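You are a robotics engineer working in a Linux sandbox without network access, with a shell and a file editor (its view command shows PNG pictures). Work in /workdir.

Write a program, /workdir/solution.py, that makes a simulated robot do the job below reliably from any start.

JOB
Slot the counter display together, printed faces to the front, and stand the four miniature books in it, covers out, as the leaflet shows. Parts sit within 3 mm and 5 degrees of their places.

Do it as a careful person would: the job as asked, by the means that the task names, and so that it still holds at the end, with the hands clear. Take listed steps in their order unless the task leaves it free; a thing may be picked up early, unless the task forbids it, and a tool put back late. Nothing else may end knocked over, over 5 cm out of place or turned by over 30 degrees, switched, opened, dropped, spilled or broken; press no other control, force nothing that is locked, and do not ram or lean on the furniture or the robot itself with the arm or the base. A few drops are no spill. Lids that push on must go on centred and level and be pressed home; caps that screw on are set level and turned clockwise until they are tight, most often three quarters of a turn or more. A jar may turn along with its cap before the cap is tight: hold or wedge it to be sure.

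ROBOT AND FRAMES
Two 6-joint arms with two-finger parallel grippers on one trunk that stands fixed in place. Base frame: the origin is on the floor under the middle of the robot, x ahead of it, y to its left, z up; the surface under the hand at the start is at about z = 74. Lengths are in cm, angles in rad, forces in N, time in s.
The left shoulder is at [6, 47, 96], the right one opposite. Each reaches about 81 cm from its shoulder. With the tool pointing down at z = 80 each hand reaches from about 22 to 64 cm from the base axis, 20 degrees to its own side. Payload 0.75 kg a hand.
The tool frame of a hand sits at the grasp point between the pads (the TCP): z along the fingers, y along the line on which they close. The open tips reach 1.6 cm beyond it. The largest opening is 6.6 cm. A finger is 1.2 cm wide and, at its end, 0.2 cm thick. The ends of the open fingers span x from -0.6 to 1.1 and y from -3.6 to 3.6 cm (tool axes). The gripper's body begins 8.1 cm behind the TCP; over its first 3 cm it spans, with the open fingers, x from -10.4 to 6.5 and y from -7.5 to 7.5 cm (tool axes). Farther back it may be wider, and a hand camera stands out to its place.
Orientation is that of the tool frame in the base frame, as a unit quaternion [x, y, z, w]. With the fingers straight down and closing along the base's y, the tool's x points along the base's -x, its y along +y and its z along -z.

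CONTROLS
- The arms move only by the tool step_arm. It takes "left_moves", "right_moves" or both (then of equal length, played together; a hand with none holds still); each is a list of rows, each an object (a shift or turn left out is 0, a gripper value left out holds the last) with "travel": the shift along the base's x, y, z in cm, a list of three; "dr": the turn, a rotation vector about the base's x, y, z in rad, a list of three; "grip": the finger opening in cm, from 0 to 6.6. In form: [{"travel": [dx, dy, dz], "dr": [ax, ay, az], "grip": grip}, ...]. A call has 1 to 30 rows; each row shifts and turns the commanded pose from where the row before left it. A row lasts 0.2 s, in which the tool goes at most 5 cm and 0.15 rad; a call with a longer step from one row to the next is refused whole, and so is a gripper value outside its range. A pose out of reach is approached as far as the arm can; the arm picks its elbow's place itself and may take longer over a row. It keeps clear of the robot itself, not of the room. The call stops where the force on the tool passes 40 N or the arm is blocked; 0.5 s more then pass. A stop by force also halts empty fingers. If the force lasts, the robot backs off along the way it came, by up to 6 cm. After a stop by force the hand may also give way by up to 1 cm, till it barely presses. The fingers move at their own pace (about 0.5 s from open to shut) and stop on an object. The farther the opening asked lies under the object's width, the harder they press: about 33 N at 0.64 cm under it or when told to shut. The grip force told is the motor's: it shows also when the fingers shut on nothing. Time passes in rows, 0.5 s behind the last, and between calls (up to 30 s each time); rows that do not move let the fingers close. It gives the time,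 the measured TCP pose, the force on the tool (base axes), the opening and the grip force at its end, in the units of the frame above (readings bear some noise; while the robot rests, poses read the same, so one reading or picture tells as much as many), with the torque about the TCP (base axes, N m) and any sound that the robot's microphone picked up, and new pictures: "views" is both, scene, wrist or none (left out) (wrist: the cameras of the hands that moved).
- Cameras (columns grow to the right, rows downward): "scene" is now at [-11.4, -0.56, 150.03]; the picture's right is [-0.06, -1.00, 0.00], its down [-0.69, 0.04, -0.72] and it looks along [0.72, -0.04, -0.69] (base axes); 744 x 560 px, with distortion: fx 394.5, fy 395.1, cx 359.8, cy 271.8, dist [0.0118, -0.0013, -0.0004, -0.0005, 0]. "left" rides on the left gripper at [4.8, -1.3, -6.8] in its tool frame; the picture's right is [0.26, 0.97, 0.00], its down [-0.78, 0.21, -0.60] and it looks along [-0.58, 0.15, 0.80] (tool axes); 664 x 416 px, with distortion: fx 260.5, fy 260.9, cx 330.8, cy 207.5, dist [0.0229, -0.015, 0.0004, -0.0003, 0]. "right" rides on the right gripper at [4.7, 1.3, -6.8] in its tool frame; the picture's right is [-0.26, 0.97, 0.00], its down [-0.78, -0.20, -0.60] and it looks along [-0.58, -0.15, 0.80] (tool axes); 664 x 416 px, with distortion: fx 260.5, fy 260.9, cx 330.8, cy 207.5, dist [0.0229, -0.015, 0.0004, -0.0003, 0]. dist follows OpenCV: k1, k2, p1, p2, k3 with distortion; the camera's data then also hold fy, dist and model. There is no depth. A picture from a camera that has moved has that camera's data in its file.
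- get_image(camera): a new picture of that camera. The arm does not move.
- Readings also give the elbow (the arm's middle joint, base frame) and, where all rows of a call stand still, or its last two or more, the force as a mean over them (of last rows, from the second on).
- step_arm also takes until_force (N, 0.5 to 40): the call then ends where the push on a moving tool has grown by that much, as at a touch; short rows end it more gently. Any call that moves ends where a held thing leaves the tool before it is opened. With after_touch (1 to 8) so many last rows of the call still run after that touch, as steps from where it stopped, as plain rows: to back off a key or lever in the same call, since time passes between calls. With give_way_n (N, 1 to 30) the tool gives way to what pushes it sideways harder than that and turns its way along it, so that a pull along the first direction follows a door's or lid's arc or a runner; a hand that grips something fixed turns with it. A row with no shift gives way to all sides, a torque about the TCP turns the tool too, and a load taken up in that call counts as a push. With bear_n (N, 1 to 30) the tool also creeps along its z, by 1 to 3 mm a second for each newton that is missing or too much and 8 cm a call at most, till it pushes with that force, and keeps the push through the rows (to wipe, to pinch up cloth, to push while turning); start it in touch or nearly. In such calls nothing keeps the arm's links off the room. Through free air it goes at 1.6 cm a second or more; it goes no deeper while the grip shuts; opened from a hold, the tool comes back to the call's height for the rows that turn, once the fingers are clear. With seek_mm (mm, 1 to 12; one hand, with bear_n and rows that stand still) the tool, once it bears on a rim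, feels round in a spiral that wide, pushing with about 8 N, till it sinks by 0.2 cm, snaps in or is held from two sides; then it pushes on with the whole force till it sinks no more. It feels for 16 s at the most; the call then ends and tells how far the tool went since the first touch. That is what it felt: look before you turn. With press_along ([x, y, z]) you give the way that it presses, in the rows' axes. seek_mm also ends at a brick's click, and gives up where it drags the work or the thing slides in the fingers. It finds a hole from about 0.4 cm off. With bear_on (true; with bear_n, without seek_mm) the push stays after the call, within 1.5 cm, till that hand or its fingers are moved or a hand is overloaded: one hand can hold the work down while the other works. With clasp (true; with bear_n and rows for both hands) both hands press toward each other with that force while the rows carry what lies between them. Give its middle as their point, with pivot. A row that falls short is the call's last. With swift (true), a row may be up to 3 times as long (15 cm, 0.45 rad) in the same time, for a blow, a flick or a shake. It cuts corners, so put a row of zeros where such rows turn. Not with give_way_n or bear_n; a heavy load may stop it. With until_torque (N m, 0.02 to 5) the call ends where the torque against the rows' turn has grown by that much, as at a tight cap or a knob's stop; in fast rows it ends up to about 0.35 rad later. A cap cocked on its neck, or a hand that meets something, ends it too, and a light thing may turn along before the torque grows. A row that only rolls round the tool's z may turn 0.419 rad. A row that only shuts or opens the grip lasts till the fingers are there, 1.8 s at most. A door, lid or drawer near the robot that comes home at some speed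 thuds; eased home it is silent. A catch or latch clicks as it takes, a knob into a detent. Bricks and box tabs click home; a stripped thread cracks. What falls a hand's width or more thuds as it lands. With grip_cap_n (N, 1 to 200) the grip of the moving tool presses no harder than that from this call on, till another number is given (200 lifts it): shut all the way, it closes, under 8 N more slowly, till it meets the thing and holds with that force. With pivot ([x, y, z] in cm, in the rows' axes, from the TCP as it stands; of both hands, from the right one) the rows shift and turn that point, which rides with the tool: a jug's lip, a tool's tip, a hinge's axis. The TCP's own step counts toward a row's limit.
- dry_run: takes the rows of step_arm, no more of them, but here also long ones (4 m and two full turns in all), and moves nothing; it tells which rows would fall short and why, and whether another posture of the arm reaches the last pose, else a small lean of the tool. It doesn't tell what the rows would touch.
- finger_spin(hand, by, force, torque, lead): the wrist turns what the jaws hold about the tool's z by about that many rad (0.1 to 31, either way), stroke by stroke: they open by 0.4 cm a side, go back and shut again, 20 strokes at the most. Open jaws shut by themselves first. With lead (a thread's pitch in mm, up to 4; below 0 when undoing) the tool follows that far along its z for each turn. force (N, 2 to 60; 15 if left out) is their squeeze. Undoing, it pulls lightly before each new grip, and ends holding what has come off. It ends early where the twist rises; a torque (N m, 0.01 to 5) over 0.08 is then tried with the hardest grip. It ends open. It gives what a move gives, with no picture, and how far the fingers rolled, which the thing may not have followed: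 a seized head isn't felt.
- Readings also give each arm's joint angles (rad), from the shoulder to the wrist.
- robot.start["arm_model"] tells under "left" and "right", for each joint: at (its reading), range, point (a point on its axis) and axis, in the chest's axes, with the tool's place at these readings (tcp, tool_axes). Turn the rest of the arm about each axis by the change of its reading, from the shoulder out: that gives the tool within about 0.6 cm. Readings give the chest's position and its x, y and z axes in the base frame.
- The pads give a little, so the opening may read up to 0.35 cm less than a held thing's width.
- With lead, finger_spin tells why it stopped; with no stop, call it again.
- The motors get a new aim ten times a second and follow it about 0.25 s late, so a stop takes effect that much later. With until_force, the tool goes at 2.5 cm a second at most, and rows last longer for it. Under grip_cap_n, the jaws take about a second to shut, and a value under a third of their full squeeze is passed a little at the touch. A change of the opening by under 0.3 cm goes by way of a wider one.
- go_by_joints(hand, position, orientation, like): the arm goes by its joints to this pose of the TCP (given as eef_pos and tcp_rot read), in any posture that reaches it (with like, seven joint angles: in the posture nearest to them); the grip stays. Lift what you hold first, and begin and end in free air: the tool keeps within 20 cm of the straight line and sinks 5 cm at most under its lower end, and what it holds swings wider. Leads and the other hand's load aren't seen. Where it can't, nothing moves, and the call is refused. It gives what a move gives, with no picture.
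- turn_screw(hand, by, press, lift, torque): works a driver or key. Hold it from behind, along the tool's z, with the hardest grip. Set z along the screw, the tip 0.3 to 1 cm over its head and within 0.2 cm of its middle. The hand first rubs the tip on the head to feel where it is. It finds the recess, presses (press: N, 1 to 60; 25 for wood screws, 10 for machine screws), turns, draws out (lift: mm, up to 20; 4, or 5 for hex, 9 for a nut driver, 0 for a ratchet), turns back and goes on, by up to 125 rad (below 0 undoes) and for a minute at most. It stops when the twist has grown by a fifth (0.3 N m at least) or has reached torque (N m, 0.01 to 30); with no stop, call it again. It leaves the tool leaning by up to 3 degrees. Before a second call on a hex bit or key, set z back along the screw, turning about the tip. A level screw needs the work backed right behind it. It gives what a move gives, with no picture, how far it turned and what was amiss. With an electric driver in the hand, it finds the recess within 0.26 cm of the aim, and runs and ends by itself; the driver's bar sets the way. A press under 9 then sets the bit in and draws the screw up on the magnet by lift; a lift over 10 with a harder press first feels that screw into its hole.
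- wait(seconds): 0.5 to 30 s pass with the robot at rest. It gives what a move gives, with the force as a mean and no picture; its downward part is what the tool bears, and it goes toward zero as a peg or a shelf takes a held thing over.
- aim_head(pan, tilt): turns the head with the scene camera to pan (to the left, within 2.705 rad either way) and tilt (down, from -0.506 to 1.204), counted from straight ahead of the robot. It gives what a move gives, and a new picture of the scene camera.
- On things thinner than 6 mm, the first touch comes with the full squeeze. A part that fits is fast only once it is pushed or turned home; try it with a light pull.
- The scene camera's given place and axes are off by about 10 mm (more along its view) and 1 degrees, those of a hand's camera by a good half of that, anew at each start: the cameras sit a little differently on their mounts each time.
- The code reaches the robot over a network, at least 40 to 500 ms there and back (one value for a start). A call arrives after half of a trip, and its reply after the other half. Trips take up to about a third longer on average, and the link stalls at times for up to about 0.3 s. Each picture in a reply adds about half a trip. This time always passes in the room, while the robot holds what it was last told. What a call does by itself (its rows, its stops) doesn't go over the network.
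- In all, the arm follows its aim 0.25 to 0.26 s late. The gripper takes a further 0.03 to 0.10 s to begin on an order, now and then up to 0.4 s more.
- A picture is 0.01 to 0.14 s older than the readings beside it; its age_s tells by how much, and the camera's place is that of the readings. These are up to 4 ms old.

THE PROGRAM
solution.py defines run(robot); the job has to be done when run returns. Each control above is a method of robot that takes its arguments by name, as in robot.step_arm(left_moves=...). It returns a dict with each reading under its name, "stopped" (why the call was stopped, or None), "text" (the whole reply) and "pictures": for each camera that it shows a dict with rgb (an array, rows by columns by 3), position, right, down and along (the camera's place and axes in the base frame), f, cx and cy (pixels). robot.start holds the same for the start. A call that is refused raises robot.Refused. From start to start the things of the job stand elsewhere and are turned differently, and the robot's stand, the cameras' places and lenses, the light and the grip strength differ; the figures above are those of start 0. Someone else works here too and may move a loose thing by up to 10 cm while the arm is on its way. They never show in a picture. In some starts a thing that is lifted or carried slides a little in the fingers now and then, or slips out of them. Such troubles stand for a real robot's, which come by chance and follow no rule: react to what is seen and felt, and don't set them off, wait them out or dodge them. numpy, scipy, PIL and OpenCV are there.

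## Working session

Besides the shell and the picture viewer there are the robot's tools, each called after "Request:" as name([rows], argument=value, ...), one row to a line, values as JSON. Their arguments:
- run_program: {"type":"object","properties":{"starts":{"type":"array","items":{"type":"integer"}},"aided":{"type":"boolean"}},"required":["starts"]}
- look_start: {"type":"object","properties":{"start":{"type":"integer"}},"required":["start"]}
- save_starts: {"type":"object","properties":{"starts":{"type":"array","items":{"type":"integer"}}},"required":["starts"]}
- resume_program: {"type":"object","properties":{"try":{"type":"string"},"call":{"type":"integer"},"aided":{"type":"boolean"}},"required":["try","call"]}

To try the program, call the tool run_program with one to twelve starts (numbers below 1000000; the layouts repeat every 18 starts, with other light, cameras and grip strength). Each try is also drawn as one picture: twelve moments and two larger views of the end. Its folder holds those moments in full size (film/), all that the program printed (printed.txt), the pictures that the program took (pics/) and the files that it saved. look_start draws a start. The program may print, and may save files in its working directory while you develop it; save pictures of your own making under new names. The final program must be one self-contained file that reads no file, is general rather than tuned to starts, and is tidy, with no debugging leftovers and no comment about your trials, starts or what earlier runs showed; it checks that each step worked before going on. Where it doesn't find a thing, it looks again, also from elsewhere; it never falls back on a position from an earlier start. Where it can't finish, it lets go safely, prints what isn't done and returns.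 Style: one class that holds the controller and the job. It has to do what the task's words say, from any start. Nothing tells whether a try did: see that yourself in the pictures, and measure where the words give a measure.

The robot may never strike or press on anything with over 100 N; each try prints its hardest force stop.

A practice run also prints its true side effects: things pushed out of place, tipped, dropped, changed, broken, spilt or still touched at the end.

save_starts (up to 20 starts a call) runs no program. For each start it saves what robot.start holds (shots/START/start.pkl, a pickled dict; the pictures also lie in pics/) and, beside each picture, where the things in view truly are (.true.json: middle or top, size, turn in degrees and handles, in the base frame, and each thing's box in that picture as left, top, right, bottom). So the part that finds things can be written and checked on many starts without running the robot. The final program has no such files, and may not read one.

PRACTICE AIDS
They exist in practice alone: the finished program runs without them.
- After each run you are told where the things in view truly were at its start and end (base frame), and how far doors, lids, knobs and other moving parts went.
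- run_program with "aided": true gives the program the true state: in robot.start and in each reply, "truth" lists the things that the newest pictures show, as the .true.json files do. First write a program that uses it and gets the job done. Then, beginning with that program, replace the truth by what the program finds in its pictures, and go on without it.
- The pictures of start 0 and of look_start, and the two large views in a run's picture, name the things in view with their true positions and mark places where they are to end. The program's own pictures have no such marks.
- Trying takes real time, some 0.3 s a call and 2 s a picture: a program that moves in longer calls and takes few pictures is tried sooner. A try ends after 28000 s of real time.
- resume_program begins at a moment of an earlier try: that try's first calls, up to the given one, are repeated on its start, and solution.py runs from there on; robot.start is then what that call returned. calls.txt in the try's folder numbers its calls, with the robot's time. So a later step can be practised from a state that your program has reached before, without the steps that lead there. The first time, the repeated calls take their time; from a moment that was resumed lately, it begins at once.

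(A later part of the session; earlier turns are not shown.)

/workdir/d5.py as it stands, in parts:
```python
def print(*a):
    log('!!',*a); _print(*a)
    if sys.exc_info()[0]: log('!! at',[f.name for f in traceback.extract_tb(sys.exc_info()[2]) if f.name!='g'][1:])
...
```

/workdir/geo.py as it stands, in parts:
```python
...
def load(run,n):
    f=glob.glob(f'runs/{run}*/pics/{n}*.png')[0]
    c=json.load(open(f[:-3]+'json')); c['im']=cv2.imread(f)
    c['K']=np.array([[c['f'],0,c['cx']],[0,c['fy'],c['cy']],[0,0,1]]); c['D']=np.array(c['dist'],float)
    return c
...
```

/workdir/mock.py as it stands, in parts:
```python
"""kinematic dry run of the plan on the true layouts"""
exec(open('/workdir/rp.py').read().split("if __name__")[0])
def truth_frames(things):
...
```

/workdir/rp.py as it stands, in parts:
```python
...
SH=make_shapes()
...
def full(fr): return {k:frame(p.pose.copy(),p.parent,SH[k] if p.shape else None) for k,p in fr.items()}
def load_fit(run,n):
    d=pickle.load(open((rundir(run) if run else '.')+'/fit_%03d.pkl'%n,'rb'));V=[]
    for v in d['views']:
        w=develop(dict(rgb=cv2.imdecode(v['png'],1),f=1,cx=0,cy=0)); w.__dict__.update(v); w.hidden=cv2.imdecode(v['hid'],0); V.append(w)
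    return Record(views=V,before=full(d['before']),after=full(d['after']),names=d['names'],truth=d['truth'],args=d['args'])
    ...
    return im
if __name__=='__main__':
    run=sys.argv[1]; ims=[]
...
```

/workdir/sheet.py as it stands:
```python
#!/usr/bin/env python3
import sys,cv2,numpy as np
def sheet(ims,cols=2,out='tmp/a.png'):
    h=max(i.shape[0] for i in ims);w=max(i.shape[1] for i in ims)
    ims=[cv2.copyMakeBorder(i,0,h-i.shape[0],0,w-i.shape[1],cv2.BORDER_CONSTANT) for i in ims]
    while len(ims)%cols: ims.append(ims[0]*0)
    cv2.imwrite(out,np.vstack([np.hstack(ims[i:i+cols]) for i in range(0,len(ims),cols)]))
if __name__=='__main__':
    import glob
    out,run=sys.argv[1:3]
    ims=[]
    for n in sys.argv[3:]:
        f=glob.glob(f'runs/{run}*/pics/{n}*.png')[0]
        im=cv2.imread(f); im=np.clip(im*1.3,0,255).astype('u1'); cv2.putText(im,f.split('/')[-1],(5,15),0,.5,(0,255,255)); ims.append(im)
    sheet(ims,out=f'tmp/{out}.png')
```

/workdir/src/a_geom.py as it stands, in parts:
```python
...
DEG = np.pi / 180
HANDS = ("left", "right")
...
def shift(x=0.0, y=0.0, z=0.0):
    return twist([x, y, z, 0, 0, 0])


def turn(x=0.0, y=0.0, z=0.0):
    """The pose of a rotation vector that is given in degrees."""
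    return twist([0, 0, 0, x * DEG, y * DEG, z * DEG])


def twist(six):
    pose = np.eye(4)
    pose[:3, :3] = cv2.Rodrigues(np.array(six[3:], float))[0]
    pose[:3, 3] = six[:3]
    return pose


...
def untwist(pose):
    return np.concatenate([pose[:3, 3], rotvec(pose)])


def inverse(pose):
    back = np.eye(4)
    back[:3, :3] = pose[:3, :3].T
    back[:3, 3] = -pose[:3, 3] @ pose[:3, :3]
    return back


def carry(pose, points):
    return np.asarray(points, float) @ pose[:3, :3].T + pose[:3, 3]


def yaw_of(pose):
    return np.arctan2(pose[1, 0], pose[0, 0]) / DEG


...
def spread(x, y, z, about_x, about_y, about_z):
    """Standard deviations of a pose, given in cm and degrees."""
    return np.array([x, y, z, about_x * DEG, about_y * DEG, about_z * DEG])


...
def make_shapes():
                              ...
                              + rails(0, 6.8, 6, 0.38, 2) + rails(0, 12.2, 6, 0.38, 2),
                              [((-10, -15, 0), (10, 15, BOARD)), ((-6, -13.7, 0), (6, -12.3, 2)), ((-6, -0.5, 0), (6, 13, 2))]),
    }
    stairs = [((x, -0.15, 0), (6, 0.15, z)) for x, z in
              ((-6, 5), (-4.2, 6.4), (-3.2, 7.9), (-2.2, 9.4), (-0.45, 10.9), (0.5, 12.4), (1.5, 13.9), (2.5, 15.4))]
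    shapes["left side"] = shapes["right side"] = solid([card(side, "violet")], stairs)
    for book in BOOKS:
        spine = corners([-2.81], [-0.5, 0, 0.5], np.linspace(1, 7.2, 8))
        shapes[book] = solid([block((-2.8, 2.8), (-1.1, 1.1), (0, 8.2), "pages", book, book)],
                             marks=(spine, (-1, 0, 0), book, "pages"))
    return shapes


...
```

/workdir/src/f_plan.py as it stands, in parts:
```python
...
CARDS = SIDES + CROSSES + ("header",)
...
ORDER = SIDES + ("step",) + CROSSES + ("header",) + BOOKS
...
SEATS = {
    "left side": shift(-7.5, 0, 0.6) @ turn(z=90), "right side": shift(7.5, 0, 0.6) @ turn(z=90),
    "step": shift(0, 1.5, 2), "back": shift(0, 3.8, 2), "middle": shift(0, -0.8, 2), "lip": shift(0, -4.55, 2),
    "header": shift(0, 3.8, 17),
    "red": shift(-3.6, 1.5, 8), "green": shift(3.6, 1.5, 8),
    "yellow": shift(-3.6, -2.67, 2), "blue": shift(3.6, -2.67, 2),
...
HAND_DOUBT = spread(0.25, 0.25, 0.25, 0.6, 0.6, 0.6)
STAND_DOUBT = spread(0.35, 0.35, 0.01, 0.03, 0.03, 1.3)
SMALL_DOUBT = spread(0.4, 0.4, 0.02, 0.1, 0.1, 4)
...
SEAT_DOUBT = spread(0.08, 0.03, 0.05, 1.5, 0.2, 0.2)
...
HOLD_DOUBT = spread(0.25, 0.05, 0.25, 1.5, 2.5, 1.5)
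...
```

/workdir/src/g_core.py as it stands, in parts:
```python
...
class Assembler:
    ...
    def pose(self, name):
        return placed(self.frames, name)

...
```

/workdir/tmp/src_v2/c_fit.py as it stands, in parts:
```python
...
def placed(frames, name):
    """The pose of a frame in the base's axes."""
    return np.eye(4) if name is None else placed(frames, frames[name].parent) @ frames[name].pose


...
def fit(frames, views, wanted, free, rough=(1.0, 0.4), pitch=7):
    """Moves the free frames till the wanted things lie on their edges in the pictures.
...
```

```bash
cd /workdir && cat > t17.py <<'E'
exec(open('/workdir/rp.py').read().split("if __name__")[0])
import glob
for run in sys.argv[1:]:
  for f in sorted(glob.glob(f'runs/{run}/ck_*.pkl'))[-5:]:
    d=pickle.load(open(f,'rb')); fr=d['frames']
    print(f.split('/')[-1])
    print('   ',' '.join('%s%s'%(n[:3],(untwist(inverse(SEATS[n])@fr[n].pose)*[1,1,1,1/DEG,1/DEG,1/DEG]).round(2)[[0,1,2,3]]) for n in ORDER[:7] if fr[n].parent=='plinth').replace('  ',' '))
E
python3 t17.py 021_start18 021_start19 020_start6
```

```text
(no output)
```

```bash
cd /workdir && sed -i "s#f'runs/#f'/workdir/runs/#" t17.py && python3 t17.py 021_start18 021_start19 020_start6
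```

```text
ck_383_red_763.0.pkl
    lef[-0.14 -0.04 -0.08 -0.35] rig[-0.07 -0.03 -0.  -0.1 ] ste[-0.  -0.13 -0.08 -0.65] bac[ 0.  -0.05 -0.03 -0.05] mid[ 0.02 -0.05 -0.07 0.02] lip[-0.02 -0.03 -0.05 1.05] hea[-0.02 -0.02 -0.02 0.1 ]
ck_406_red_797.8.pkl
    lef[-0.06 -0.02 -0.04 -0.25] rig[-0.05 -0.02 0.02 0.1 ] ste[ 0.19 -0.18 -0.08 -0.65] bac[ 0.02 -0.05 0.05 -0.1 ] mid[-0.  0.01 0.  0.29] lip[-0.04 -0.03 -0.04 0.54] hea[0.03 0.02 0.05 0.21]
ck_441_green_868.2.pkl
    lef[-0.15 -0.03 -0.08 0.13] rig[-0.05 -0.05 0.07 0.03] ste[ 0.19 -0.18 -0.08 -0.65] bac[ 0.09 0.03 0.08 -0.05] mid[ 0.01 -0.01 0.06 -0.24] lip[-0.  -0.06 -0.02 -0.2 ] hea[0.11 0.06 0.08 0.04]
ck_475_blue_934.5.pkl
    lef[-0.06 -0.  0.01 -0.44] rig[-0.  0.03 0.07 -0.05] ste[ 0.19 -0.18 -0.08 -0.65] bac[-0.01 0.  0.02 -0.36] mid[-0.02 -0.01 0.01 -0.27] lip[-0.05 -0.08 0.04 -0.07] hea[-0.06 0.11 0.05 -0.03]
ck_508_yellow_1000.8.pkl
    lef[-0.12 0.01 0.03 -0.36] rig[ 0.03 0.02 0.11 -0.14] ste[ 0.19 -0.18 -0.08 -0.65] bac[ 0.  0.01 0.05 -0.46] mid[-0.03 -0.03 0.03 -0.49] lip[-0.08 -0.07 0.05 -0.16] hea[-0.09 0.12 0.06 -0.21]
ck_358_header_835.7.pkl
    lef[-0.08 0.02 0.01 0.04] rig[-0.11 0.03 -0.01 0.45] ste[ 0.01 0.6 -0.1 -0.16] bac[ 0.12 -0.02 -0.01 0.18] mid[ 0.01 -0.02 -0.06 0.49] lip[ 0.06 -0.09 0.01 0.34] hea[-0.02 0.05 -0.12 0.61]
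ck_400_red_925.0.pkl
    lef[-0.1 -0.  0.04 -0.39] rig[-0.09 0.05 0.13 -0.01] ste[ 0.01 0.6 -0.1 -0.16] bac[ 0.02 -0.03 0.05 -0.27] mid[ 0.01 -0.04 0.07 0.16] lip[ 0.05 -0.1  0.02 1.63] hea[-0.17 0.03 0.07 -0.51]
ck_434_blue_996.1.pkl
    lef[-0.03 -0.01 0.06 0.01] rig[ 0.04 -0.01 0.07 0.01] ste[ 0.01 0.6 -0.1 -0.16] bac[ 0.06 0.02 -0.01 -0.26] mid[ 0.04 -0.06 -0.02 -0.62] lip[ 0.04 -0.09 0.01 -0.41] hea[-0.11 0.07 0.02 -0.44]
ck_471_yellow_1072.7.pkl
    lef[0.  0.01 0.03 0.05] rig[0.  0.01 0.11 0.25] ste[ 0.01 0.6 -0.1 -0.16] bac[ 0.07 0.01 0.03 -0.35] mid[ 0.05 -0.04 0.  -0.54] lip[ 0.04 -0.07 0.04 -0.22] hea[-0.1  0.11 0.06 -0.6 ]
ck_504_green_1140.8.pkl
    lef[-0.02 0.01 0.05 -0.09] rig[-0.07 -0.03 0.1  0.02] ste[ 0.01 0.6 -0.1 -0.16] bac[ 0.04 0.02 0.09 -0.09] mid[ 0.06 -0.03 0.1 -0.1 ] lip[ 0.03 -0.08 0.05 0.5 ] hea[-0.09 0.06 0.08 -0.1 ]
ck_317_green_661.7.pkl
    lef[-0.  0.02 -0.02 -0.14] rig[-0.05 -0.01 0.04 -0.04] ste[ 0.14 -0.05 -0.04 0.01] bac[ 0.08 -0.07 0.02 -0.35] mid[ 0.  -0.06 -0.01 -0.19] lip[-0.01 -0.11 0.  0.75] hea[-0.11 0.06 0.03 0.09]
ck_350_green_721.3.pkl
    lef[ 0.  -0.  -0.05 0.04] rig[-0.08 -0.03 0.02 0.02] ste[ 0.14 -0.05 -0.04 0.01] bac[ 0.09 -0.08 -0.03 -0.35] mid[ 0.04 -0.05 -0.03 0.02] lip[ 0.04 -0.11 0.03 0.18] hea[-0.07 0.06 -0.02 0.11]
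ck_382_red_779.5.pkl
    lef[ 0.02 0.  -0.  -0.08] rig[-0.1 -0.04 0.02 -0.09] ste[ 0.14 -0.05 -0.04 0.01] bac[ 0.03 -0.09 -0.  -0.39] mid[-0.03 -0.01 -0.01 0.14] lip[ 0.04 -0.05 0.04 1.85] hea[-0.07 0.04 -0.01 0.01]
ck_413_blue_835.4.pkl
    lef[-0.01 0.02 -0.  -0.05] rig[0.  0.02 0.01 0.04] ste[ 0.14 -0.05 -0.04 0.01] bac[ 0.  -0.04 -0.01 -0.46] mid[-0.04 -0.03 -0.03 -0.28] lip[-0.05 -0.08 -0.01 -0.01] hea[-0.12 0.07 0.  -0.62]
ck_445_yellow_898.3.pkl
    lef[ 0.04 0.03 -0.1 -0.16] rig[-0.  0.03 0.04 0.31] ste[ 0.14 -0.05 -0.04 0.01] bac[ 0.  -0.05 0.02 -0.57] mid[-0.02 -0.04 -0.01 -0.2 ] lip[-0.06 -0.08 -0.03 -0.25] hea[-0.11 0.1  0.03 -1.22]
```

```bash
cd /workdir && for r in 021_start18 021_start19 020_start6; do echo $r; grep -E "FREE|END" -B1 runs/$r/log.txt | grep -E "red|green|yellow|blue" | sed -E 's/  */ /g; s/ends .* mid/mid/; s/moved.*//' | cut -c1-130; done
```

```text
021_start18
[383 763s] fit#85 left+right red 103/0.83 step 38/0.26 
[383 763s] FREE fault 0.27 red mid [ 0.08 -0.22 -0.11] true [ 0.06 -0.23 -0. ] yaw 0 tilt 0 Fz -1.0
[406 798s] fit#91 left+right red 126/0.82 step 25/0.28 
[406 798s] FREE fault 0.11 red mid [-0.01 0.08 -0.01] true [-0.08 0.06 -0. ] yaw 1 tilt 0 Fz -0.5
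[441 868s] fit#100 left+right green 99/0.67 middle 113/0.45 
[441 868s] FREE fault 0.17 green mid [-0.19 0.02 0.04] true [-0.35 0.06 -0. ] yaw 0 tilt 0 Fz -0.9
[475 934s] fit#108 left+right blue 95/0.72 
[475 934s] FREE fault 0.18 blue mid [ 0.1 -0.12 0.02] true [ 0.08 -0.16 -0. ] yaw 1 tilt 0 Fz -1.8
[508 1001s] fit#116 left+right yellow 86/0.91 
[508 1001s] FREE fault 0.09 yellow mid [-0.02 0.07 0.02] true [-0.01 0.05 -0. ] yaw 1 tilt 0 Fz -1.3
[508 1001s] == checkpoint yellow
[511 1012s] END red fault 0.24 true [-0.08 0.06 -0. ] yaw 1 tilt 0
[511 1012s] END green fault 0.16 true [-0.35 0.06 -0. ] yaw 0 tilt 0
[511 1012s] END yellow fault 0.09 true [-0.01 0.05 -0. ] yaw 1 tilt 0
[511 1012s] END blue fault 0.13 true [ 0.08 -0.16 -0. ] yaw 1 tilt 0
021_start19
[400 925s] fit#89 left+right red 113/0.75 lip 56/0.39 left side 97/0.48 
[400 925s] FREE fault 0.19 red mid [-0.19 -0.09 -0.04] true [-0.12 -0.21 -0. ] yaw 2 tilt 0 Fz -0.3
[434 996s] fit#98 left+right blue 91/0.72 
[434 996s] FREE fault 0.20 blue mid [-0.05 -0.02 0.01] true [-0.04 -0.11 -0. ] yaw 3 tilt 0 Fz -1.6
[471 1073s] fit#107 left+right yellow 90/0.78 plinth 210/0.44 lip 189/0.47 left side 117/0.46 
[471 1073s] FREE fault 0.13 yellow mid [-0.03 -0.11 0.07] true [ 0.02 -0.14 -0. ] yaw 2 tilt 0 Fz -1.8
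[504 1141s] fit#117 left+right green 99/0.55 lip 28/0.47 right side 135/0.46 
[504 1141s] FREE fault 0.14 green mid [-0.08 0.06 0.07] true [-0.04 -0.03 -0. ] yaw 3 tilt 0 Fz -1.2
[504 1141s] == checkpoint green
[507 1152s] END red fault 0.17 true [-0.12 -0.21 -0. ] yaw 2 tilt 0
[507 1152s] END green fault 0.14 true [-0.04 -0.03 -0. ] yaw 3 tilt 0
[507 1152s] END yellow fault 0.14 true [ 0.02 -0.14 -0. ] yaw 2 tilt 0
[507 1152s] END blue fault 0.16 true [-0.04 -0.11 -0. ] yaw 3 tilt 0
020_start6
[317 662s] fit#72 left+right green 114/0.78 step 25/0.22 
[317 662s] FREE fault 0.31 green mid [-0.28 0.08 0.06] true [-0.21 0.06 -0. ] yaw 1 tilt 0 Fz -1.3
[350 721s] fit#80 left+right green 109/0.81 
[350 721s] FREE fault 0.15 green mid [ 0.08 0.05 -0.09] true [ 0.15 -0.02 -0. ] yaw 1 tilt 0 Fz -1.2
[382 780s] fit#88 left+right red 112/0.73 
[382 780s] FREE fault 0.22 red mid [ 0.15 -0.13 -0.04] true [ 0.21 -0.09 -0. ] yaw -1 tilt 0 Fz -0.9
[413 835s] fit#96 left+right blue 95/0.72 right side 164/0.45 
[413 835s] FREE fault 0.10 blue mid [ 0.02 0.07 -0.07] true [ 0.08 -0.02 -0. ] yaw 0 tilt 0 Fz -0.5
[445 898s] fit#104 left+right yellow 96/0.77 plinth 201/0.47 lip 175/0.48 left side 130/0.50 green 49/0.48 
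[445 898s] FREE fault 0.13 yellow mid [ 0.05 0.08 -0.1 ] true [ 0.06 -0.02 -0. ] yaw 0 tilt 0 Fz -1.4
[445 898s] == checkpoint yellow
[448 910s] END red fault 0.13 true [ 0.21 -0.09 -0. ] yaw -1 tilt 0
[448 910s] END green fault 0.09 true [ 0.15 -0.02 -0. ] yaw 1 tilt 0
[448 910s] END yellow fault 0.13 true [ 0.06 -0.02 -0. ] yaw 0 tilt 0
[448 910s] END blue fault 0.07 true [ 0.08 -0.02 -0. ] yaw 0 tilt 0
```

```bash
cd /workdir && cat > t18.py <<'E'
exec(open('/workdir/rp.py').read().split("if __name__")[0])
CASES={'021_start18':[(85,.06,-.23),(91,-.08,.06),(100,-.35,.06),(108,.08,-.16),(116,-.01,.05)],
'021_start19':[(89,-.12,-.21),(98,-.04,-.11),(107,.02,-.14),(117,-.04,-.03)],
'020_start6':[(72,-.21,.06),(80,.15,-.02),(88,.21,-.09),(96,.08,-.02),(104,.06,-.02)]}
def est(f,rigid,level,views=(0,1),hd=HAND_DOUBT):
    fr=full(f.before); n=f.names[0]
    free={h:hd for i,h in enumerate(HANDS) if i in views}
    free['plinth']=STAND_DOUBT
    for k in f.names:
        if k in CARDS:
            if rigid and k!='header': fr[k].pose=SEATS[k]
            free[k]=spread(.03,.02,.03,.4,.1,.1) if rigid and k!='header' else SEAT_DOUBT
        elif k!='plinth':
            if level:
                p=fr[k].pose@shift(z=SH[k].high[2]/2*(k==n)); fr[k].pose=shift(*p[:2,3],SEATS[k][2,3])@turn(z=yaw_of(p))
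            if k=='step' and rigid: fr[k].pose=SEATS[k]
            free[k]=SMALL_DOUBT*(1 if k==n or not rigid else .25)
    r=fit(fr,[f.views[i] for i in views],f.names,free)
    o=inverse(SEATS[n])@fr[n].pose
    return carry(o,[0,0,4.1])[:2],r.sigma[n][:2],r.share[n]
if __name__=='__main__':
  E=[]
  for run,cs in CASES.items():
    for k,x,y in cs:
        f=load_fit(run,k)
        res=[est(f,0,0),est(f,0,1),est(f,1,1),est(f,1,1,(0,)),est(f,1,1,(1,))]
        E.append([r[0]-[x,y] for r in res])
        print(run[4:],k,f.names[0],*E[-1],res[2][1],flush=True)
  E=np.array(E); print('mean',*E.mean(0)); print('rms',*np.sqrt((E**2).mean(0)))
E
time python3 t18.py
```

```text
start18 85 red [0.02 0.01] [ 0.04 -0.01] [0.04 0.05] [0.03 0.04] [0.08 0.08] [0.03 0.03]
start18 91 red [0.07 0.02] [0.06 0.01] [0.05 0.04] [0.05 0.04] [ 0.13 -0.01] [0.02 0.03]
start18 100 green [ 0.16 -0.04] [0.16 0.01] [ 0.1 -0. ] [ 0.1  -0.01] [0.15 0.01] [0.03 0.03]
start18 108 blue [0.02 0.04] [-0.01  0.05] [0.04 0.05] [0.03 0.06] [0.03 0.06] [0.02 0.03]
start18 116 yellow [-0.01  0.02] [-0.02  0.03] [0.03 0.04] [0.04 0.07] [ 0.02 -0.04] [0.02 0.03]
start19 89 red [-0.07  0.12] [-0.07  0.1 ] [-0.03  0.09] [-0.04  0.06] [-0.    0.14] [0.03 0.03]
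start19 98 blue [-0.01  0.09] [-0.01  0.09] [-0.01  0.06] [-0.01  0.04] [-0.    0.07] [0.03 0.03]
start19 107 yellow [-0.05  0.03] [-0.07  0.08] [-0.07  0.07] [-0.08  0.07] [-0.05  0.07] [0.02 0.03]
start19 117 green [-0.04  0.09] [-0.03  0.09] [-0.04  0.08] [-0.05  0.07] [0.   0.09] [0.03 0.03]
start6 72 green [-0.07  0.02] [-0.07  0.03] [-0.03  0.06] [-0.03  0.08] [-0.05  0.06] [0.03 0.03]
start6 80 green [-0.07  0.07] [-0.06  0.03] [-0.05  0.05] [-0.06  0.05] [-0.05  0.07] [0.03 0.03]
start6 88 red [-0.06 -0.04] [-0.08 -0.02] [-0.06 -0.01] [-0.06 -0.04] [ 0.01 -0.01] [0.03 0.03]
start6 96 blue [-0.06  0.09] [-0.02  0.03] [0.01 0.05] [0.   0.06] [0.01 0.12] [0.02 0.03]
start6 104 yellow [-0.01  0.1 ] [0.01 0.07] [0.02 0.08] [0.01 0.09] [0.03 0.06] [0.02 0.03]
mean [-0.01  0.05] [-0.01  0.04] [-0.    0.05] [-0.01  0.05] [0.02 0.05]
rms [0.07 0.07] [0.06 0.06] [0.05 0.06] [0.05 0.06] [0.06 0.07]
real	1m30.806s
user	2m24.311s
sys	0m0.469s
```

```bash
cd /workdir && for r in 021_start18 021_start19 020_start6; do echo $r; grep -E "FREE|PUSHED|LINED" -B1 runs/$r/log.txt | grep -E "(FREE|PUSHED|LINED).*(red|green|yellow|blue)|fit#[0-9]+ left.right (red|green|yellow|blue)" | sed -E 's/  */ /g; s/^\[[0-9]+ [0-9]+s\] //; s/ends .* lean/lean/; s/left.right //; s/(fit#[0-9]+ [a-z]+ [0-9/.]+).*/\1/; s/Fz.*//' | paste - - | grep -B2 FREE | cut -c1-130; done
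```

```text
021_start18
fit#83 red 104/0.65	LINED red lean -0.2 mid [ 0.04 -0.03 0.54] true [-0.01 -0.02 0.7 ] yaw 0 tilt 0 
fit#84 red 102/0.74	PUSHED to -0.10 red lean 0.1 mid [ 0.07 -0.06 -0.01] true [ 0.06 -0.09 0.1 ] yaw 0 tilt 0 
fit#85 red 103/0.83	FREE fault 0.27 red lean -0.1 mid [ 0.08 -0.22 -0.11] true [ 0.06 -0.23 -0. ] yaw 0 tilt 0 
fit#89 red 116/0.69	LINED red lean -0.0 mid [-0.05 0. 0.28] true [-0.08 0.06 0.3 ] yaw 0 tilt 0 
fit#90 red 113/0.68	PUSHED to -0.10 red lean 0.2 mid [-0.07 0.02 -0.03] true [-0.08 0.06 -0. ] yaw 1 tilt 0 
fit#91 red 126/0.82	FREE fault 0.11 red lean 0.4 mid [-0.01 0.08 -0.01] true [-0.08 0.06 -0. ] yaw 1 tilt 0 
--
fit#98 green 94/0.60	LINED green lean -0.0 mid [ 0.08 -0.01 0.48] true [-0.21 -0.09 0.6 ] yaw 0 tilt 2 
fit#99 green 93/0.58	PUSHED to -0.10 green lean -0.7 mid [-0.02 -0.03 -0.02] true [-0.28 -0.02 0.1 ] yaw 0 tilt 2 
fit#100 green 99/0.67	FREE fault 0.17 green lean -0.6 mid [-0.19 0.02 0.04] true [-0.35 0.06 -0. ] yaw 0 tilt 0 
--
fit#106 blue 89/0.80	LINED blue lean -0.1 mid [ 0.12 -0.01 0.35] true [ 0.15 -0.09 0.3 ] yaw 0 tilt 0 
fit#107 blue 85/0.79	PUSHED to -0.10 blue lean 0.0 mid [ 0.09 -0.06 0.04] true [ 0.08 -0.16 -0. ] yaw 1 tilt 1 
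fit#108 blue 95/0.72	FREE fault 0.18 blue lean 0.0 mid [ 0.1 -0.12 0.02] true [ 0.08 -0.16 -0. ] yaw 1 tilt 0 
--
fit#114 yellow 84/0.96	LINED yellow lean -0.2 mid [ 0.03 -0.04 0.53] true [-0.01 -0.09 0.5 ] yaw 0 tilt 1 
fit#115 yellow 80/0.92	PUSHED to -0.10 yellow lean 0.1 mid [ 0.01 -0.01 0. ] true [-0.01 -0.09 -0. ] yaw 0 tilt 1 
fit#116 yellow 86/0.91	FREE fault 0.09 yellow lean 0.2 mid [-0.02 0.07 0.02] true [-0.01 0.05 -0. ] yaw 1 tilt 0 
021_start19
fit#87 red 114/0.55	LINED red lean 1.0 mid [-0.07 0.17 0.46] true [ 0.01 -0.07 0.5 ] yaw 1 tilt 0 
fit#88 red 106/0.62	PUSHED to -0.10 red lean 0.1 mid [-0.1 -0.02 -0.01] true [-0.05 -0.28 -0. ] yaw 1 tilt 1 
fit#89 red 113/0.75	FREE fault 0.19 red lean 0.1 mid [-0.19 -0.09 -0.04] true [-0.12 -0.21 -0. ] yaw 2 tilt 0 
--
fit#96 blue 86/0.70	PUSHED to -0.10 blue lean 0.5 mid [-0.04 0.28 0.04] true [-0.05 0.18 -0. ] yaw 2 tilt 1 
fit#97 blue 86/0.70	PUSHED to -0.10 blue lean 0.1 mid [-0. 0.03 0.05] true [-0.04 -0.11 -0. ] yaw 2 tilt 1 
fit#98 blue 91/0.72	FREE fault 0.20 blue lean 0.3 mid [-0.05 -0.02 0.01] true [-0.04 -0.11 -0. ] yaw 3 tilt 0 
--
fit#105 yellow 80/0.75	PUSHED to -0.10 yellow lean 0.4 mid [-0.2 0.11 0. ] true [-0.2 0.06 -0. ] yaw 1 tilt 1 
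fit#106 yellow 80/0.77	PUSHED to -0.10 yellow lean -0.1 mid [ 0.11 -0.02 0.09] true [ 0.09 -0.07 0.1 ] yaw 1 tilt 0 
fit#107 yellow 90/0.78	FREE fault 0.13 yellow lean 0.0 mid [-0.03 -0.11 0.07] true [ 0.02 -0.14 -0. ] yaw 2 tilt 0 
--
fit#115 green 92/0.37	PUSHED to -0.10 green lean 0.9 mid [0.04 0.22 0.07] true [ 0.02 0.18 -0. ] yaw 2 tilt 1 
fit#116 green 93/0.40	PUSHED to -0.10 green lean 0.4 mid [-0.01 -0.01 0.05] true [-0.04 -0.03 -0. ] yaw 2 tilt 1 
fit#117 green 99/0.55	FREE fault 0.14 green lean 0.6 mid [-0.08 0.06 0.07] true [-0.04 -0.03 -0. ] yaw 3 tilt 0 
020_start6
fit#70 green 104/0.59	LINED green lean -0.1 mid [-0.14 0.06 0.58] true [-0.06 0.06 0.6 ] yaw 0 tilt 1 
fit#71 green 99/0.60	PUSHED to -0.10 green lean 0.3 mid [-0.25 0.11 -0.01] true [-0.21 0.06 -0. ] yaw 1 tilt 1 
fit#72 green 114/0.78	FREE fault 0.31 green lean 0.5 mid [-0.28 0.08 0.06] true [-0.21 0.06 -0. ] yaw 1 tilt 0 
--
fit#78 green 104/0.58	LINED green lean -0.1 mid [0.06 0.12 0.56] true [0.08 0.06 0.5 ] yaw 0 tilt 1 
fit#79 green 100/0.57	PUSHED to -0.10 green lean 0.0 mid [ 0.12 0.06 -0. ] true [ 0.15 -0.02 -0. ] yaw 1 tilt 1 
fit#80 green 109/0.81	FREE fault 0.15 green lean 0.1 mid [ 0.08 0.05 -0.09] true [ 0.15 -0.02 -0. ] yaw 1 tilt 0 
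--
fit#86 red 103/0.55	LINED red lean -0.4 mid [-0.01 0.02 0.43] true [ 0.06 -0.09 0.5 ] yaw 0 tilt 0 
fit#87 red 100/0.62	PUSHED to -0.10 red lean -0.0 mid [ 0.14 0.03 -0.01] true [ 0.21 -0.09 0.1 ] yaw 0 tilt 0 
fit#88 red 112/0.73	FREE fault 0.22 red lean -0.1 mid [ 0.15 -0.13 -0.04] true [ 0.21 -0.09 -0. ] yaw -1 tilt 0 
--
fit#94 blue 89/0.66	LINED blue lean 0.2 mid [0.02 0.16 0.47] true [0.01 0.05 0.5 ] yaw 0 tilt 0 
fit#95 blue 82/0.69	PUSHED to -0.10 blue lean -0.1 mid [ 0.12 0.08 -0. ] true [ 0.15 -0.09 -0. ] yaw 0 tilt 1 
fit#96 blue 95/0.72	FREE fault 0.10 blue lean -0.0 mid [ 0.02 0.07 -0.07] true [ 0.08 -0.02 -0. ] yaw 0 tilt 0 
--
fit#102 yellow 88/0.75	LINED yellow lean -0.1 mid [ 0.02 -0.02 0.49] true [ 0.06 -0.02 0.5 ] yaw 0 tilt 0 
fit#103 yellow 81/0.75	PUSHED to -0.10 yellow lean -0.1 mid [ 0.06 0.02 -0.04] true [ 0.06 -0.02 -0. ] yaw 0 tilt 0 
fit#104 yellow 96/0.77	FREE fault 0.13 yellow lean -0.3 mid [ 0.05 0.08 -0.1 ] true [ 0.06 -0.02 -0. ] yaw 0 tilt 0 
```

```bash
cd /workdir && sed -i 's/shapes\[book\] = solid(\[block((-2.8, 2.8), (-1.1, 1.1)/shapes[book] = solid([block((-2.8, 2.8), (-1.05, 1.1)/' src/a_geom.py && cat > t19.py <<'E'
exec(open('/workdir/rp.py').read().split("if __name__")[0])
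CASES={'021_start18':[(84,.06,-.09),(90,-.08,.06),(98,-.21,-.09),(99,-.28,-.02),(107,.08,-.16),(115,-.01,-.09)],
'021_start19':[(87,.01,-.07),(88,-.05,-.28),(97,-.04,-.11),(106,.09,-.07),(116,-.04,-.03)],
'020_start6':[(71,-.21,.06),(79,.15,-.02),(87,.21,-.09),(95,.15,-.09),(103,.06,-.02)]}
def est(f,centre,hold):
    fr=full(f.before); n=f.names[0]
    free={h:HAND_DOUBT for h in HANDS}
    free['plinth']=STAND_DOUBT
    for k in f.names:
        if k in CARDS:
            if k!='header': fr[k].pose=SEATS[k]
            free[k]=spread(.03,.02,.03,.4,.1,.1) if k!='header' else SEAT_DOUBT
        elif k not in('plinth',n):
            p=fr[k].pose; fr[k].pose=shift(*p[:2,3],SEATS[k][2,3])@turn(z=yaw_of(p))
            if k=='step': fr[k].pose=SEATS[k]
            free[k]=SMALL_DOUBT*.25
    h=fr['left hold']
    if centre:
        s=untwist(h.pose); s[[1,3,5]]=0; h.pose=twist(s)
    free['left hold']=hold
    r=fit(fr,f.views,f.names,free)
    o=inverse(placed(fr,'plinth')@SEATS[n])@placed(fr,n)
    return carry(o,[0,0,4.1])[:2],untwist(h.pose)*[1,1,1,1/DEG,1/DEG,1/DEG],r.share[n]
if __name__=='__main__':
  E=[]
  for run,cs in CASES.items():
    for k,x,y in cs:
        f=load_fit(run,k)
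        res=[est(f,0,HOLD_DOUBT),est(f,1,HOLD_DOUBT),est(f,1,spread(.25,.03,.25,.5,2.5,.5))]
        E.append([r[0]-[x,y] for r in res])
        print(run[4:],k,f.names[0],*E[-1],res[1][1],np.array([r[2] for r in res]),flush=True)
  E=np.array(E); print('mean',*E.mean(0)); print('rms',*np.sqrt((E**2).mean(0)))
E
time python3 t19.py
```

```text
start18 84 red [0.02 0.05] [0.02 0.06] [0.02 0.06] [-0.04  0.02  1.39  0.13 -0.4  -0.07] [0.74 0.74 0.74]
start18 90 red [ 0.01 -0.05] [ 0.01 -0.05] [ 0.02 -0.04] [ 0.17  0.04  1.17 -0.   -0.76  0.16] [0.68 0.68 0.69]
start18 98 green [0.2  0.03] [ 0.13 -0.02] [0.12 0.  ] [ 0.03  0.02  1.5  -0.03 -0.68 -0.74] [0.6  0.59 0.59]
start18 99 green [0.18 0.01] [ 0.1  -0.01] [0.09 0.01] [ 0.03  0.02  1.52  0.07 -0.35 -0.72] [0.6  0.59 0.6 ]
start18 107 blue [0.06 0.08] [0.06 0.08] [0.06 0.08] [ 0.08  0.02  1.32 -0.23 -0.61  0.5 ] [0.8  0.8  0.81]
start18 115 yellow [0.06 0.06] [0.06 0.06] [0.05 0.06] [ 0.31  0.02  1.68  0.43  1.27 -0.55] [0.93 0.92 0.92]
start19 87 red [-0.08  0.21] [-0.08  0.22] [-0.08  0.22] [ 0.03  0.02  1.37  0.24 -0.87  0.01] [0.55 0.55 0.56]
start19 88 red [-0.04  0.23] [-0.04  0.25] [-0.04  0.25] [ 0.04  0.02  1.35  0.22 -0.93 -0.11] [0.65 0.65 0.66]
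start19 97 blue [0.04 0.13] [0.04 0.16] [0.03 0.16] [ 0.17  0.02  1.37  0.54 -0.72  0.33] [0.7  0.7  0.71]
start19 106 yellow [0.01 0.03] [-0.    0.05] [-0.01  0.06] [ 0.18  0.    1.3   0.8  -0.34 -0.11] [0.75 0.77 0.78]
start19 116 green [-0.05  0.07] [-0.    0.05] [-0.01  0.06] [ 0.33 -0.01  1.38  0.23  0.01  0.28] [0.39 0.38 0.38]
start6 71 green [-0.03  0.07] [-0.02  0.04] [-0.02  0.04] [ 0.1   0.02  1.33  0.26 -0.52  0.14] [0.6 0.6 0.6]
start6 79 green [-0.07  0.09] [-0.07  0.09] [-0.07  0.11] [0.06 0.03 1.5  1.23 0.11 0.36] [0.6  0.59 0.56]
start6 87 red [-0.06  0.1 ] [-0.06  0.1 ] [-0.04  0.07] [ 0.09  0.    1.4  -0.56 -0.58 -0.31] [0.62 0.62 0.61]
start6 95 blue [-0.01  0.15] [-0.01  0.15] [-0.01  0.15] [ 0.09  0.02  1.41  0.31 -0.68  0.29] [0.68 0.67 0.66]
start6 103 yellow [0.02 0.02] [0.01 0.03] [0.01 0.03] [ 0.11 -0.    1.38  0.03 -0.23 -0.08] [0.75 0.75 0.76]
mean [0.02 0.08] [0.01 0.08] [0.01 0.08]
rms [0.08 0.11] [0.06 0.11] [0.05 0.11]
real	1m32.053s
user	2m16.255s
sys	0m0.433s
```

```bash
cd /workdir && for r in 021_start18 021_start19 020_start6; do grep -E "END" runs/$r/log.txt | head -7 | sed -E 's/  */ /g; s/^\[[0-9]+ [0-9]+s\] END //; s/fault.*true//; s/ tilt 0//; s/ yaw 0//' | tr '\n' ' '; echo; done; python3 -c "
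import json
d=json.load(open('/workdir/shots/0/pics/000_scene.true.json'))
print(d.keys())
for t in d['things']: print({k:v for k,v in t.items() if k not in ('box',)})
" | cut -c1-260; python3 rp.py 021_start19 88 89
```

```text
left side  [0. 0.14 0. ] right side  [-0.07 0.08 0. ] step  - back  [-0.07 -0.05 0. ] middle  [-0.07 0.02 0. ] lip  [-0.07 -0.05 -0. ] header  [-0.07 -0.05 0. ] 
left side  [-0.12 -0. 0. ] right side  [-0.02 -0. 0. ] step  [-0.05 0.05 0. ] yaw -180 back  [ 0.08 -0.05 0. ] middle  [ 0.03 -0.05 0. ] lip  [ 0.02 -0.12 -0. ] header  [-0.06 -0.05 0. ] 
left side  [ 0. -0. 0.] right side  [-0.07 -0.07 0. ] step  [0.14 0.06 0. ] yaw -1 back  [ 0.07 -0.05 0. ] middle  [-0. -0.05 0. ] lip  [ 0. -0.12 -0. ] header  [0. 0.02 0. ] 
dict_keys(['time_s', 'things'])
{'name': 'display plinth', 'centre': [55.6, 0.5, 75.0], 'size': [20.0, 14.6, 2.0], 'yaw': 172.0, 'tilt': 0, 'foot_top_z': [74.0, 76.0]}
{'name': 'side panel', 'centre': [54.1, 24.6, 82.5], 'size': [0.3, 12.0, 15.4], 'yaw': -95.0, 'tilt': 3, 'foot_top_z': [74.8, 90.2]}
{'name': 'side panel', 'centre': [53.4, 17.7, 82.5], 'size': [0.3, 12.0, 15.4], 'yaw': -95.0, 'tilt': 3, 'foot_top_z': [74.8, 90.2]}
{'name': 'front lip', 'centre': [35.5, -30.0, 76.6], 'size': [18.0, 0.3, 3.6], 'yaw': -87.0, 'tilt': 0, 'foot_top_z': [74.8, 78.4]}
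{'name': 'middle panel', 'centre': [55.2, -28.8, 79.2], 'size': [18.0, 0.3, 8.8], 'yaw': -87.0, 'tilt': 0, 'foot_top_z': [74.8, 83.6]}
{'name': 'back panel', 'centre': [61.0, -28.5, 83.3], 'size': [18.0, 0.3, 17.0], 'yaw': -87.0, 'tilt': 3, 'foot_top_z': [74.8, 91.8]}
{'name': 'card step', 'centre': [35.7, -1.2, 77.0], 'size': [14.4, 4.0, 6.0], 'yaw': -29.0, 'tilt': 0, 'foot_top_z': [74.0, 80.0]}
{'name': 'header sign', 'centre': [49.0, -29.2, 78.8], 'size': [15.0, 0.9, 8.0], 'yaw': -87.0, 'tilt': 0, 'foot_top_z': [74.8, 82.8]}
{'name': 'red miniature book', 'centre': [42.9, 17.8, 78.9], 'size': [2.2, 5.6, 8.2], 'yaw': 175.0, 'tilt': 0, 'foot_top_z': [74.8, 83.0]}
{'name': 'green miniature book', 'centre': [38.9, 27.4, 78.9], 'size': [2.2, 5.6, 8.2], 'yaw': -19.0, 'tilt': 0, 'foot_top_z': [74.8, 83.0]}
{'name': 'yellow miniature book', 'centre': [43.8, 27.2, 78.9], 'size': [2.2, 5.6, 8.2], 'yaw': 175.0, 'tilt': 0, 'foot_top_z': [74.8, 83.0]}
{'name': 'blue miniature book', 'centre': [36.4, 18.5, 78.9], 'size': [2.2, 5.6, 8.2], 'yaw': 175.0, 'tilt': 0, 'foot_top_z': [74.8, 83.0]}
{'name': 'side panel holder', 'centre': [47.8, 22.1, 75.1], 'size': [20.0, 27.0, 2.2], 'yaw': -95.0, 'tilt': 0, 'foot_top_z': [74.0, 76.2]}
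{'name': 'cross panel holder', 'centre': [48.5, -29.3, 75.0], 'size': [20.0, 30.0, 2.0], 'yaw': -87.0, 'tilt': 0, 'foot_top_z': [74.0, 76.0]}
{'name': 'counter display leaflet', 'centre': [77.5, -3.0, 87.3], 'size': [42.0, 19.3, 26.5], 'yaw': -90.0, 'tilt': 0, 'foot_top_z': [74.0, 100.5]}
```

View /workdir/tmp/a.png

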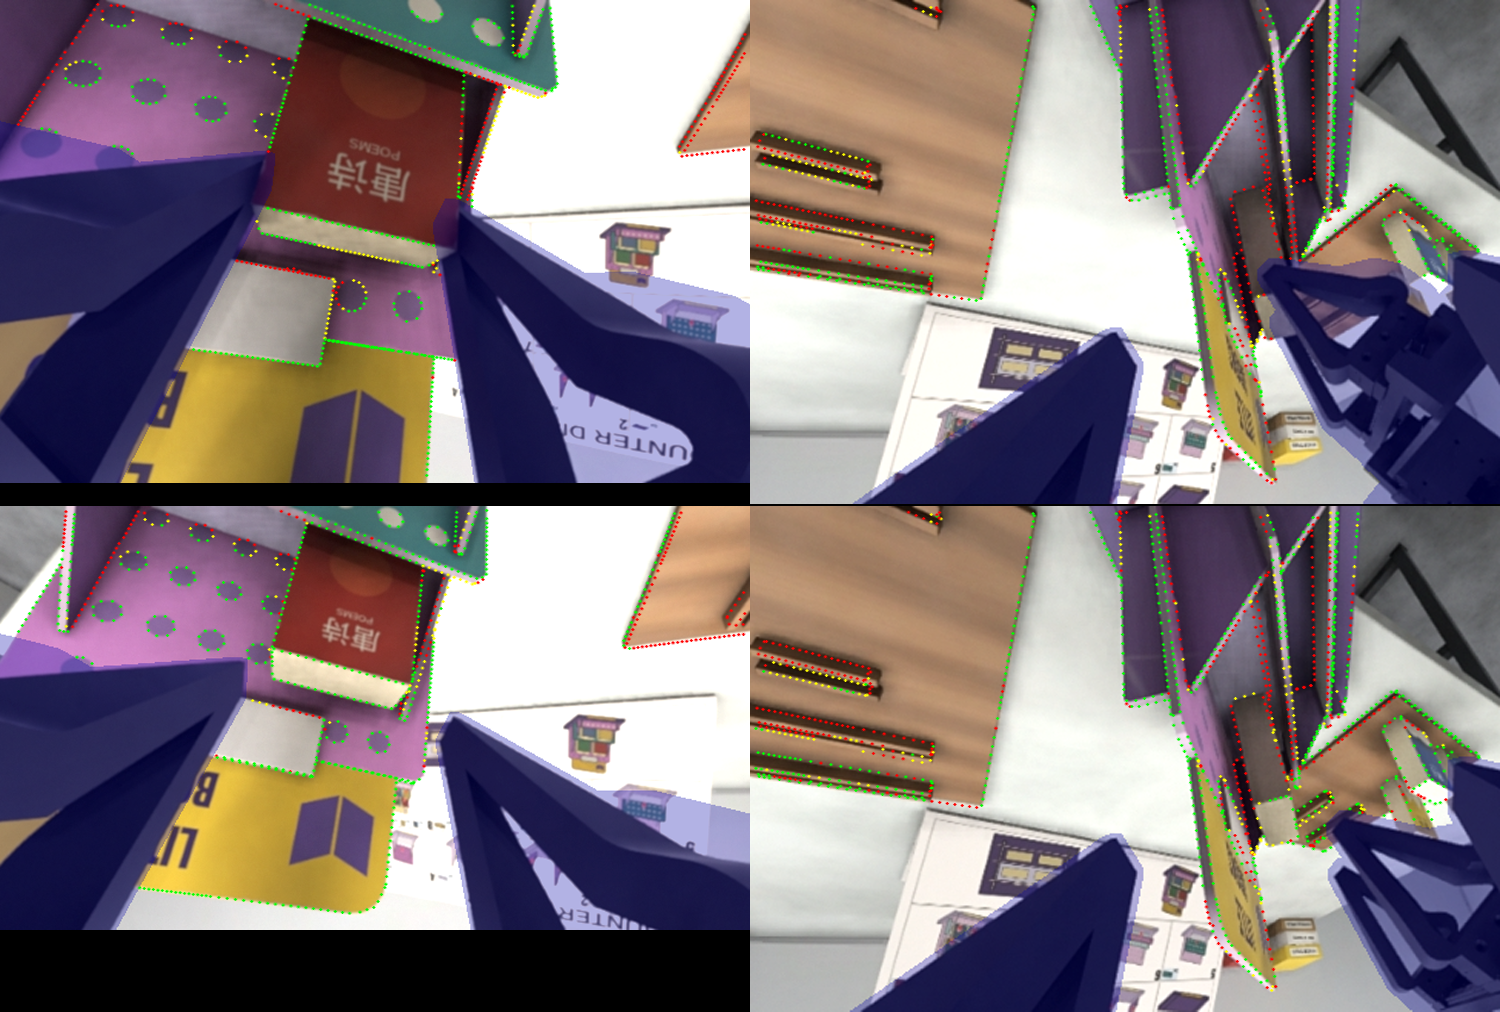

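```bash
cd /workdir && ls runs/021_start18 | grep -vE "^(fit_|ck_)"; ls runs/021_start18/film | head -30; tail -5 runs/021_start18/calls.txt | cut -c1-200; cat runs/021_start18/printed.txt | cut -c1-300; ls runs/021_start18/pics | tail -4; ls runs
```

```text
calls.txt
film
film.png
log.txt
pics
printed.txt
rec.pkl
solution.py
00_0s.png
01_60s.png
02_120s.png
03_185s.png
04_354s.png
05_488s.png
06_623s.png
07_699s.png
08_771s.png
09_882s.png
10_1001s.png
11_1012s.png
507 1000.9 s get_image
508 1001.1 s get_image
509 1007.6 s step_arm
510 1011.9 s step_arm
511 1012.0 s get_image
Not in place: step
547_right.json
547_right.png
550_scene.json
550_scene.png
002_start1
003_start0
004_start15
005_start8
006_start15
006_start16
006_start9
007_start1
007_start2
007_start3
008_start0
008_start3
009_start0
009_start3
010_start0
010_start10
010_start13
010_start15
010_start2
010_start3
010_start5
010_start6
011_start0
011_start6
012_start0
012_start6
013_start0
013_start6
014_start6
015_start0
015_start6
016_start6
017_start1
017_start7
018_start1
018_start7
019_start6
019_start7
019_start9
020_start4
020_start6
021_start18
021_start19
021_start21
021_start22
```

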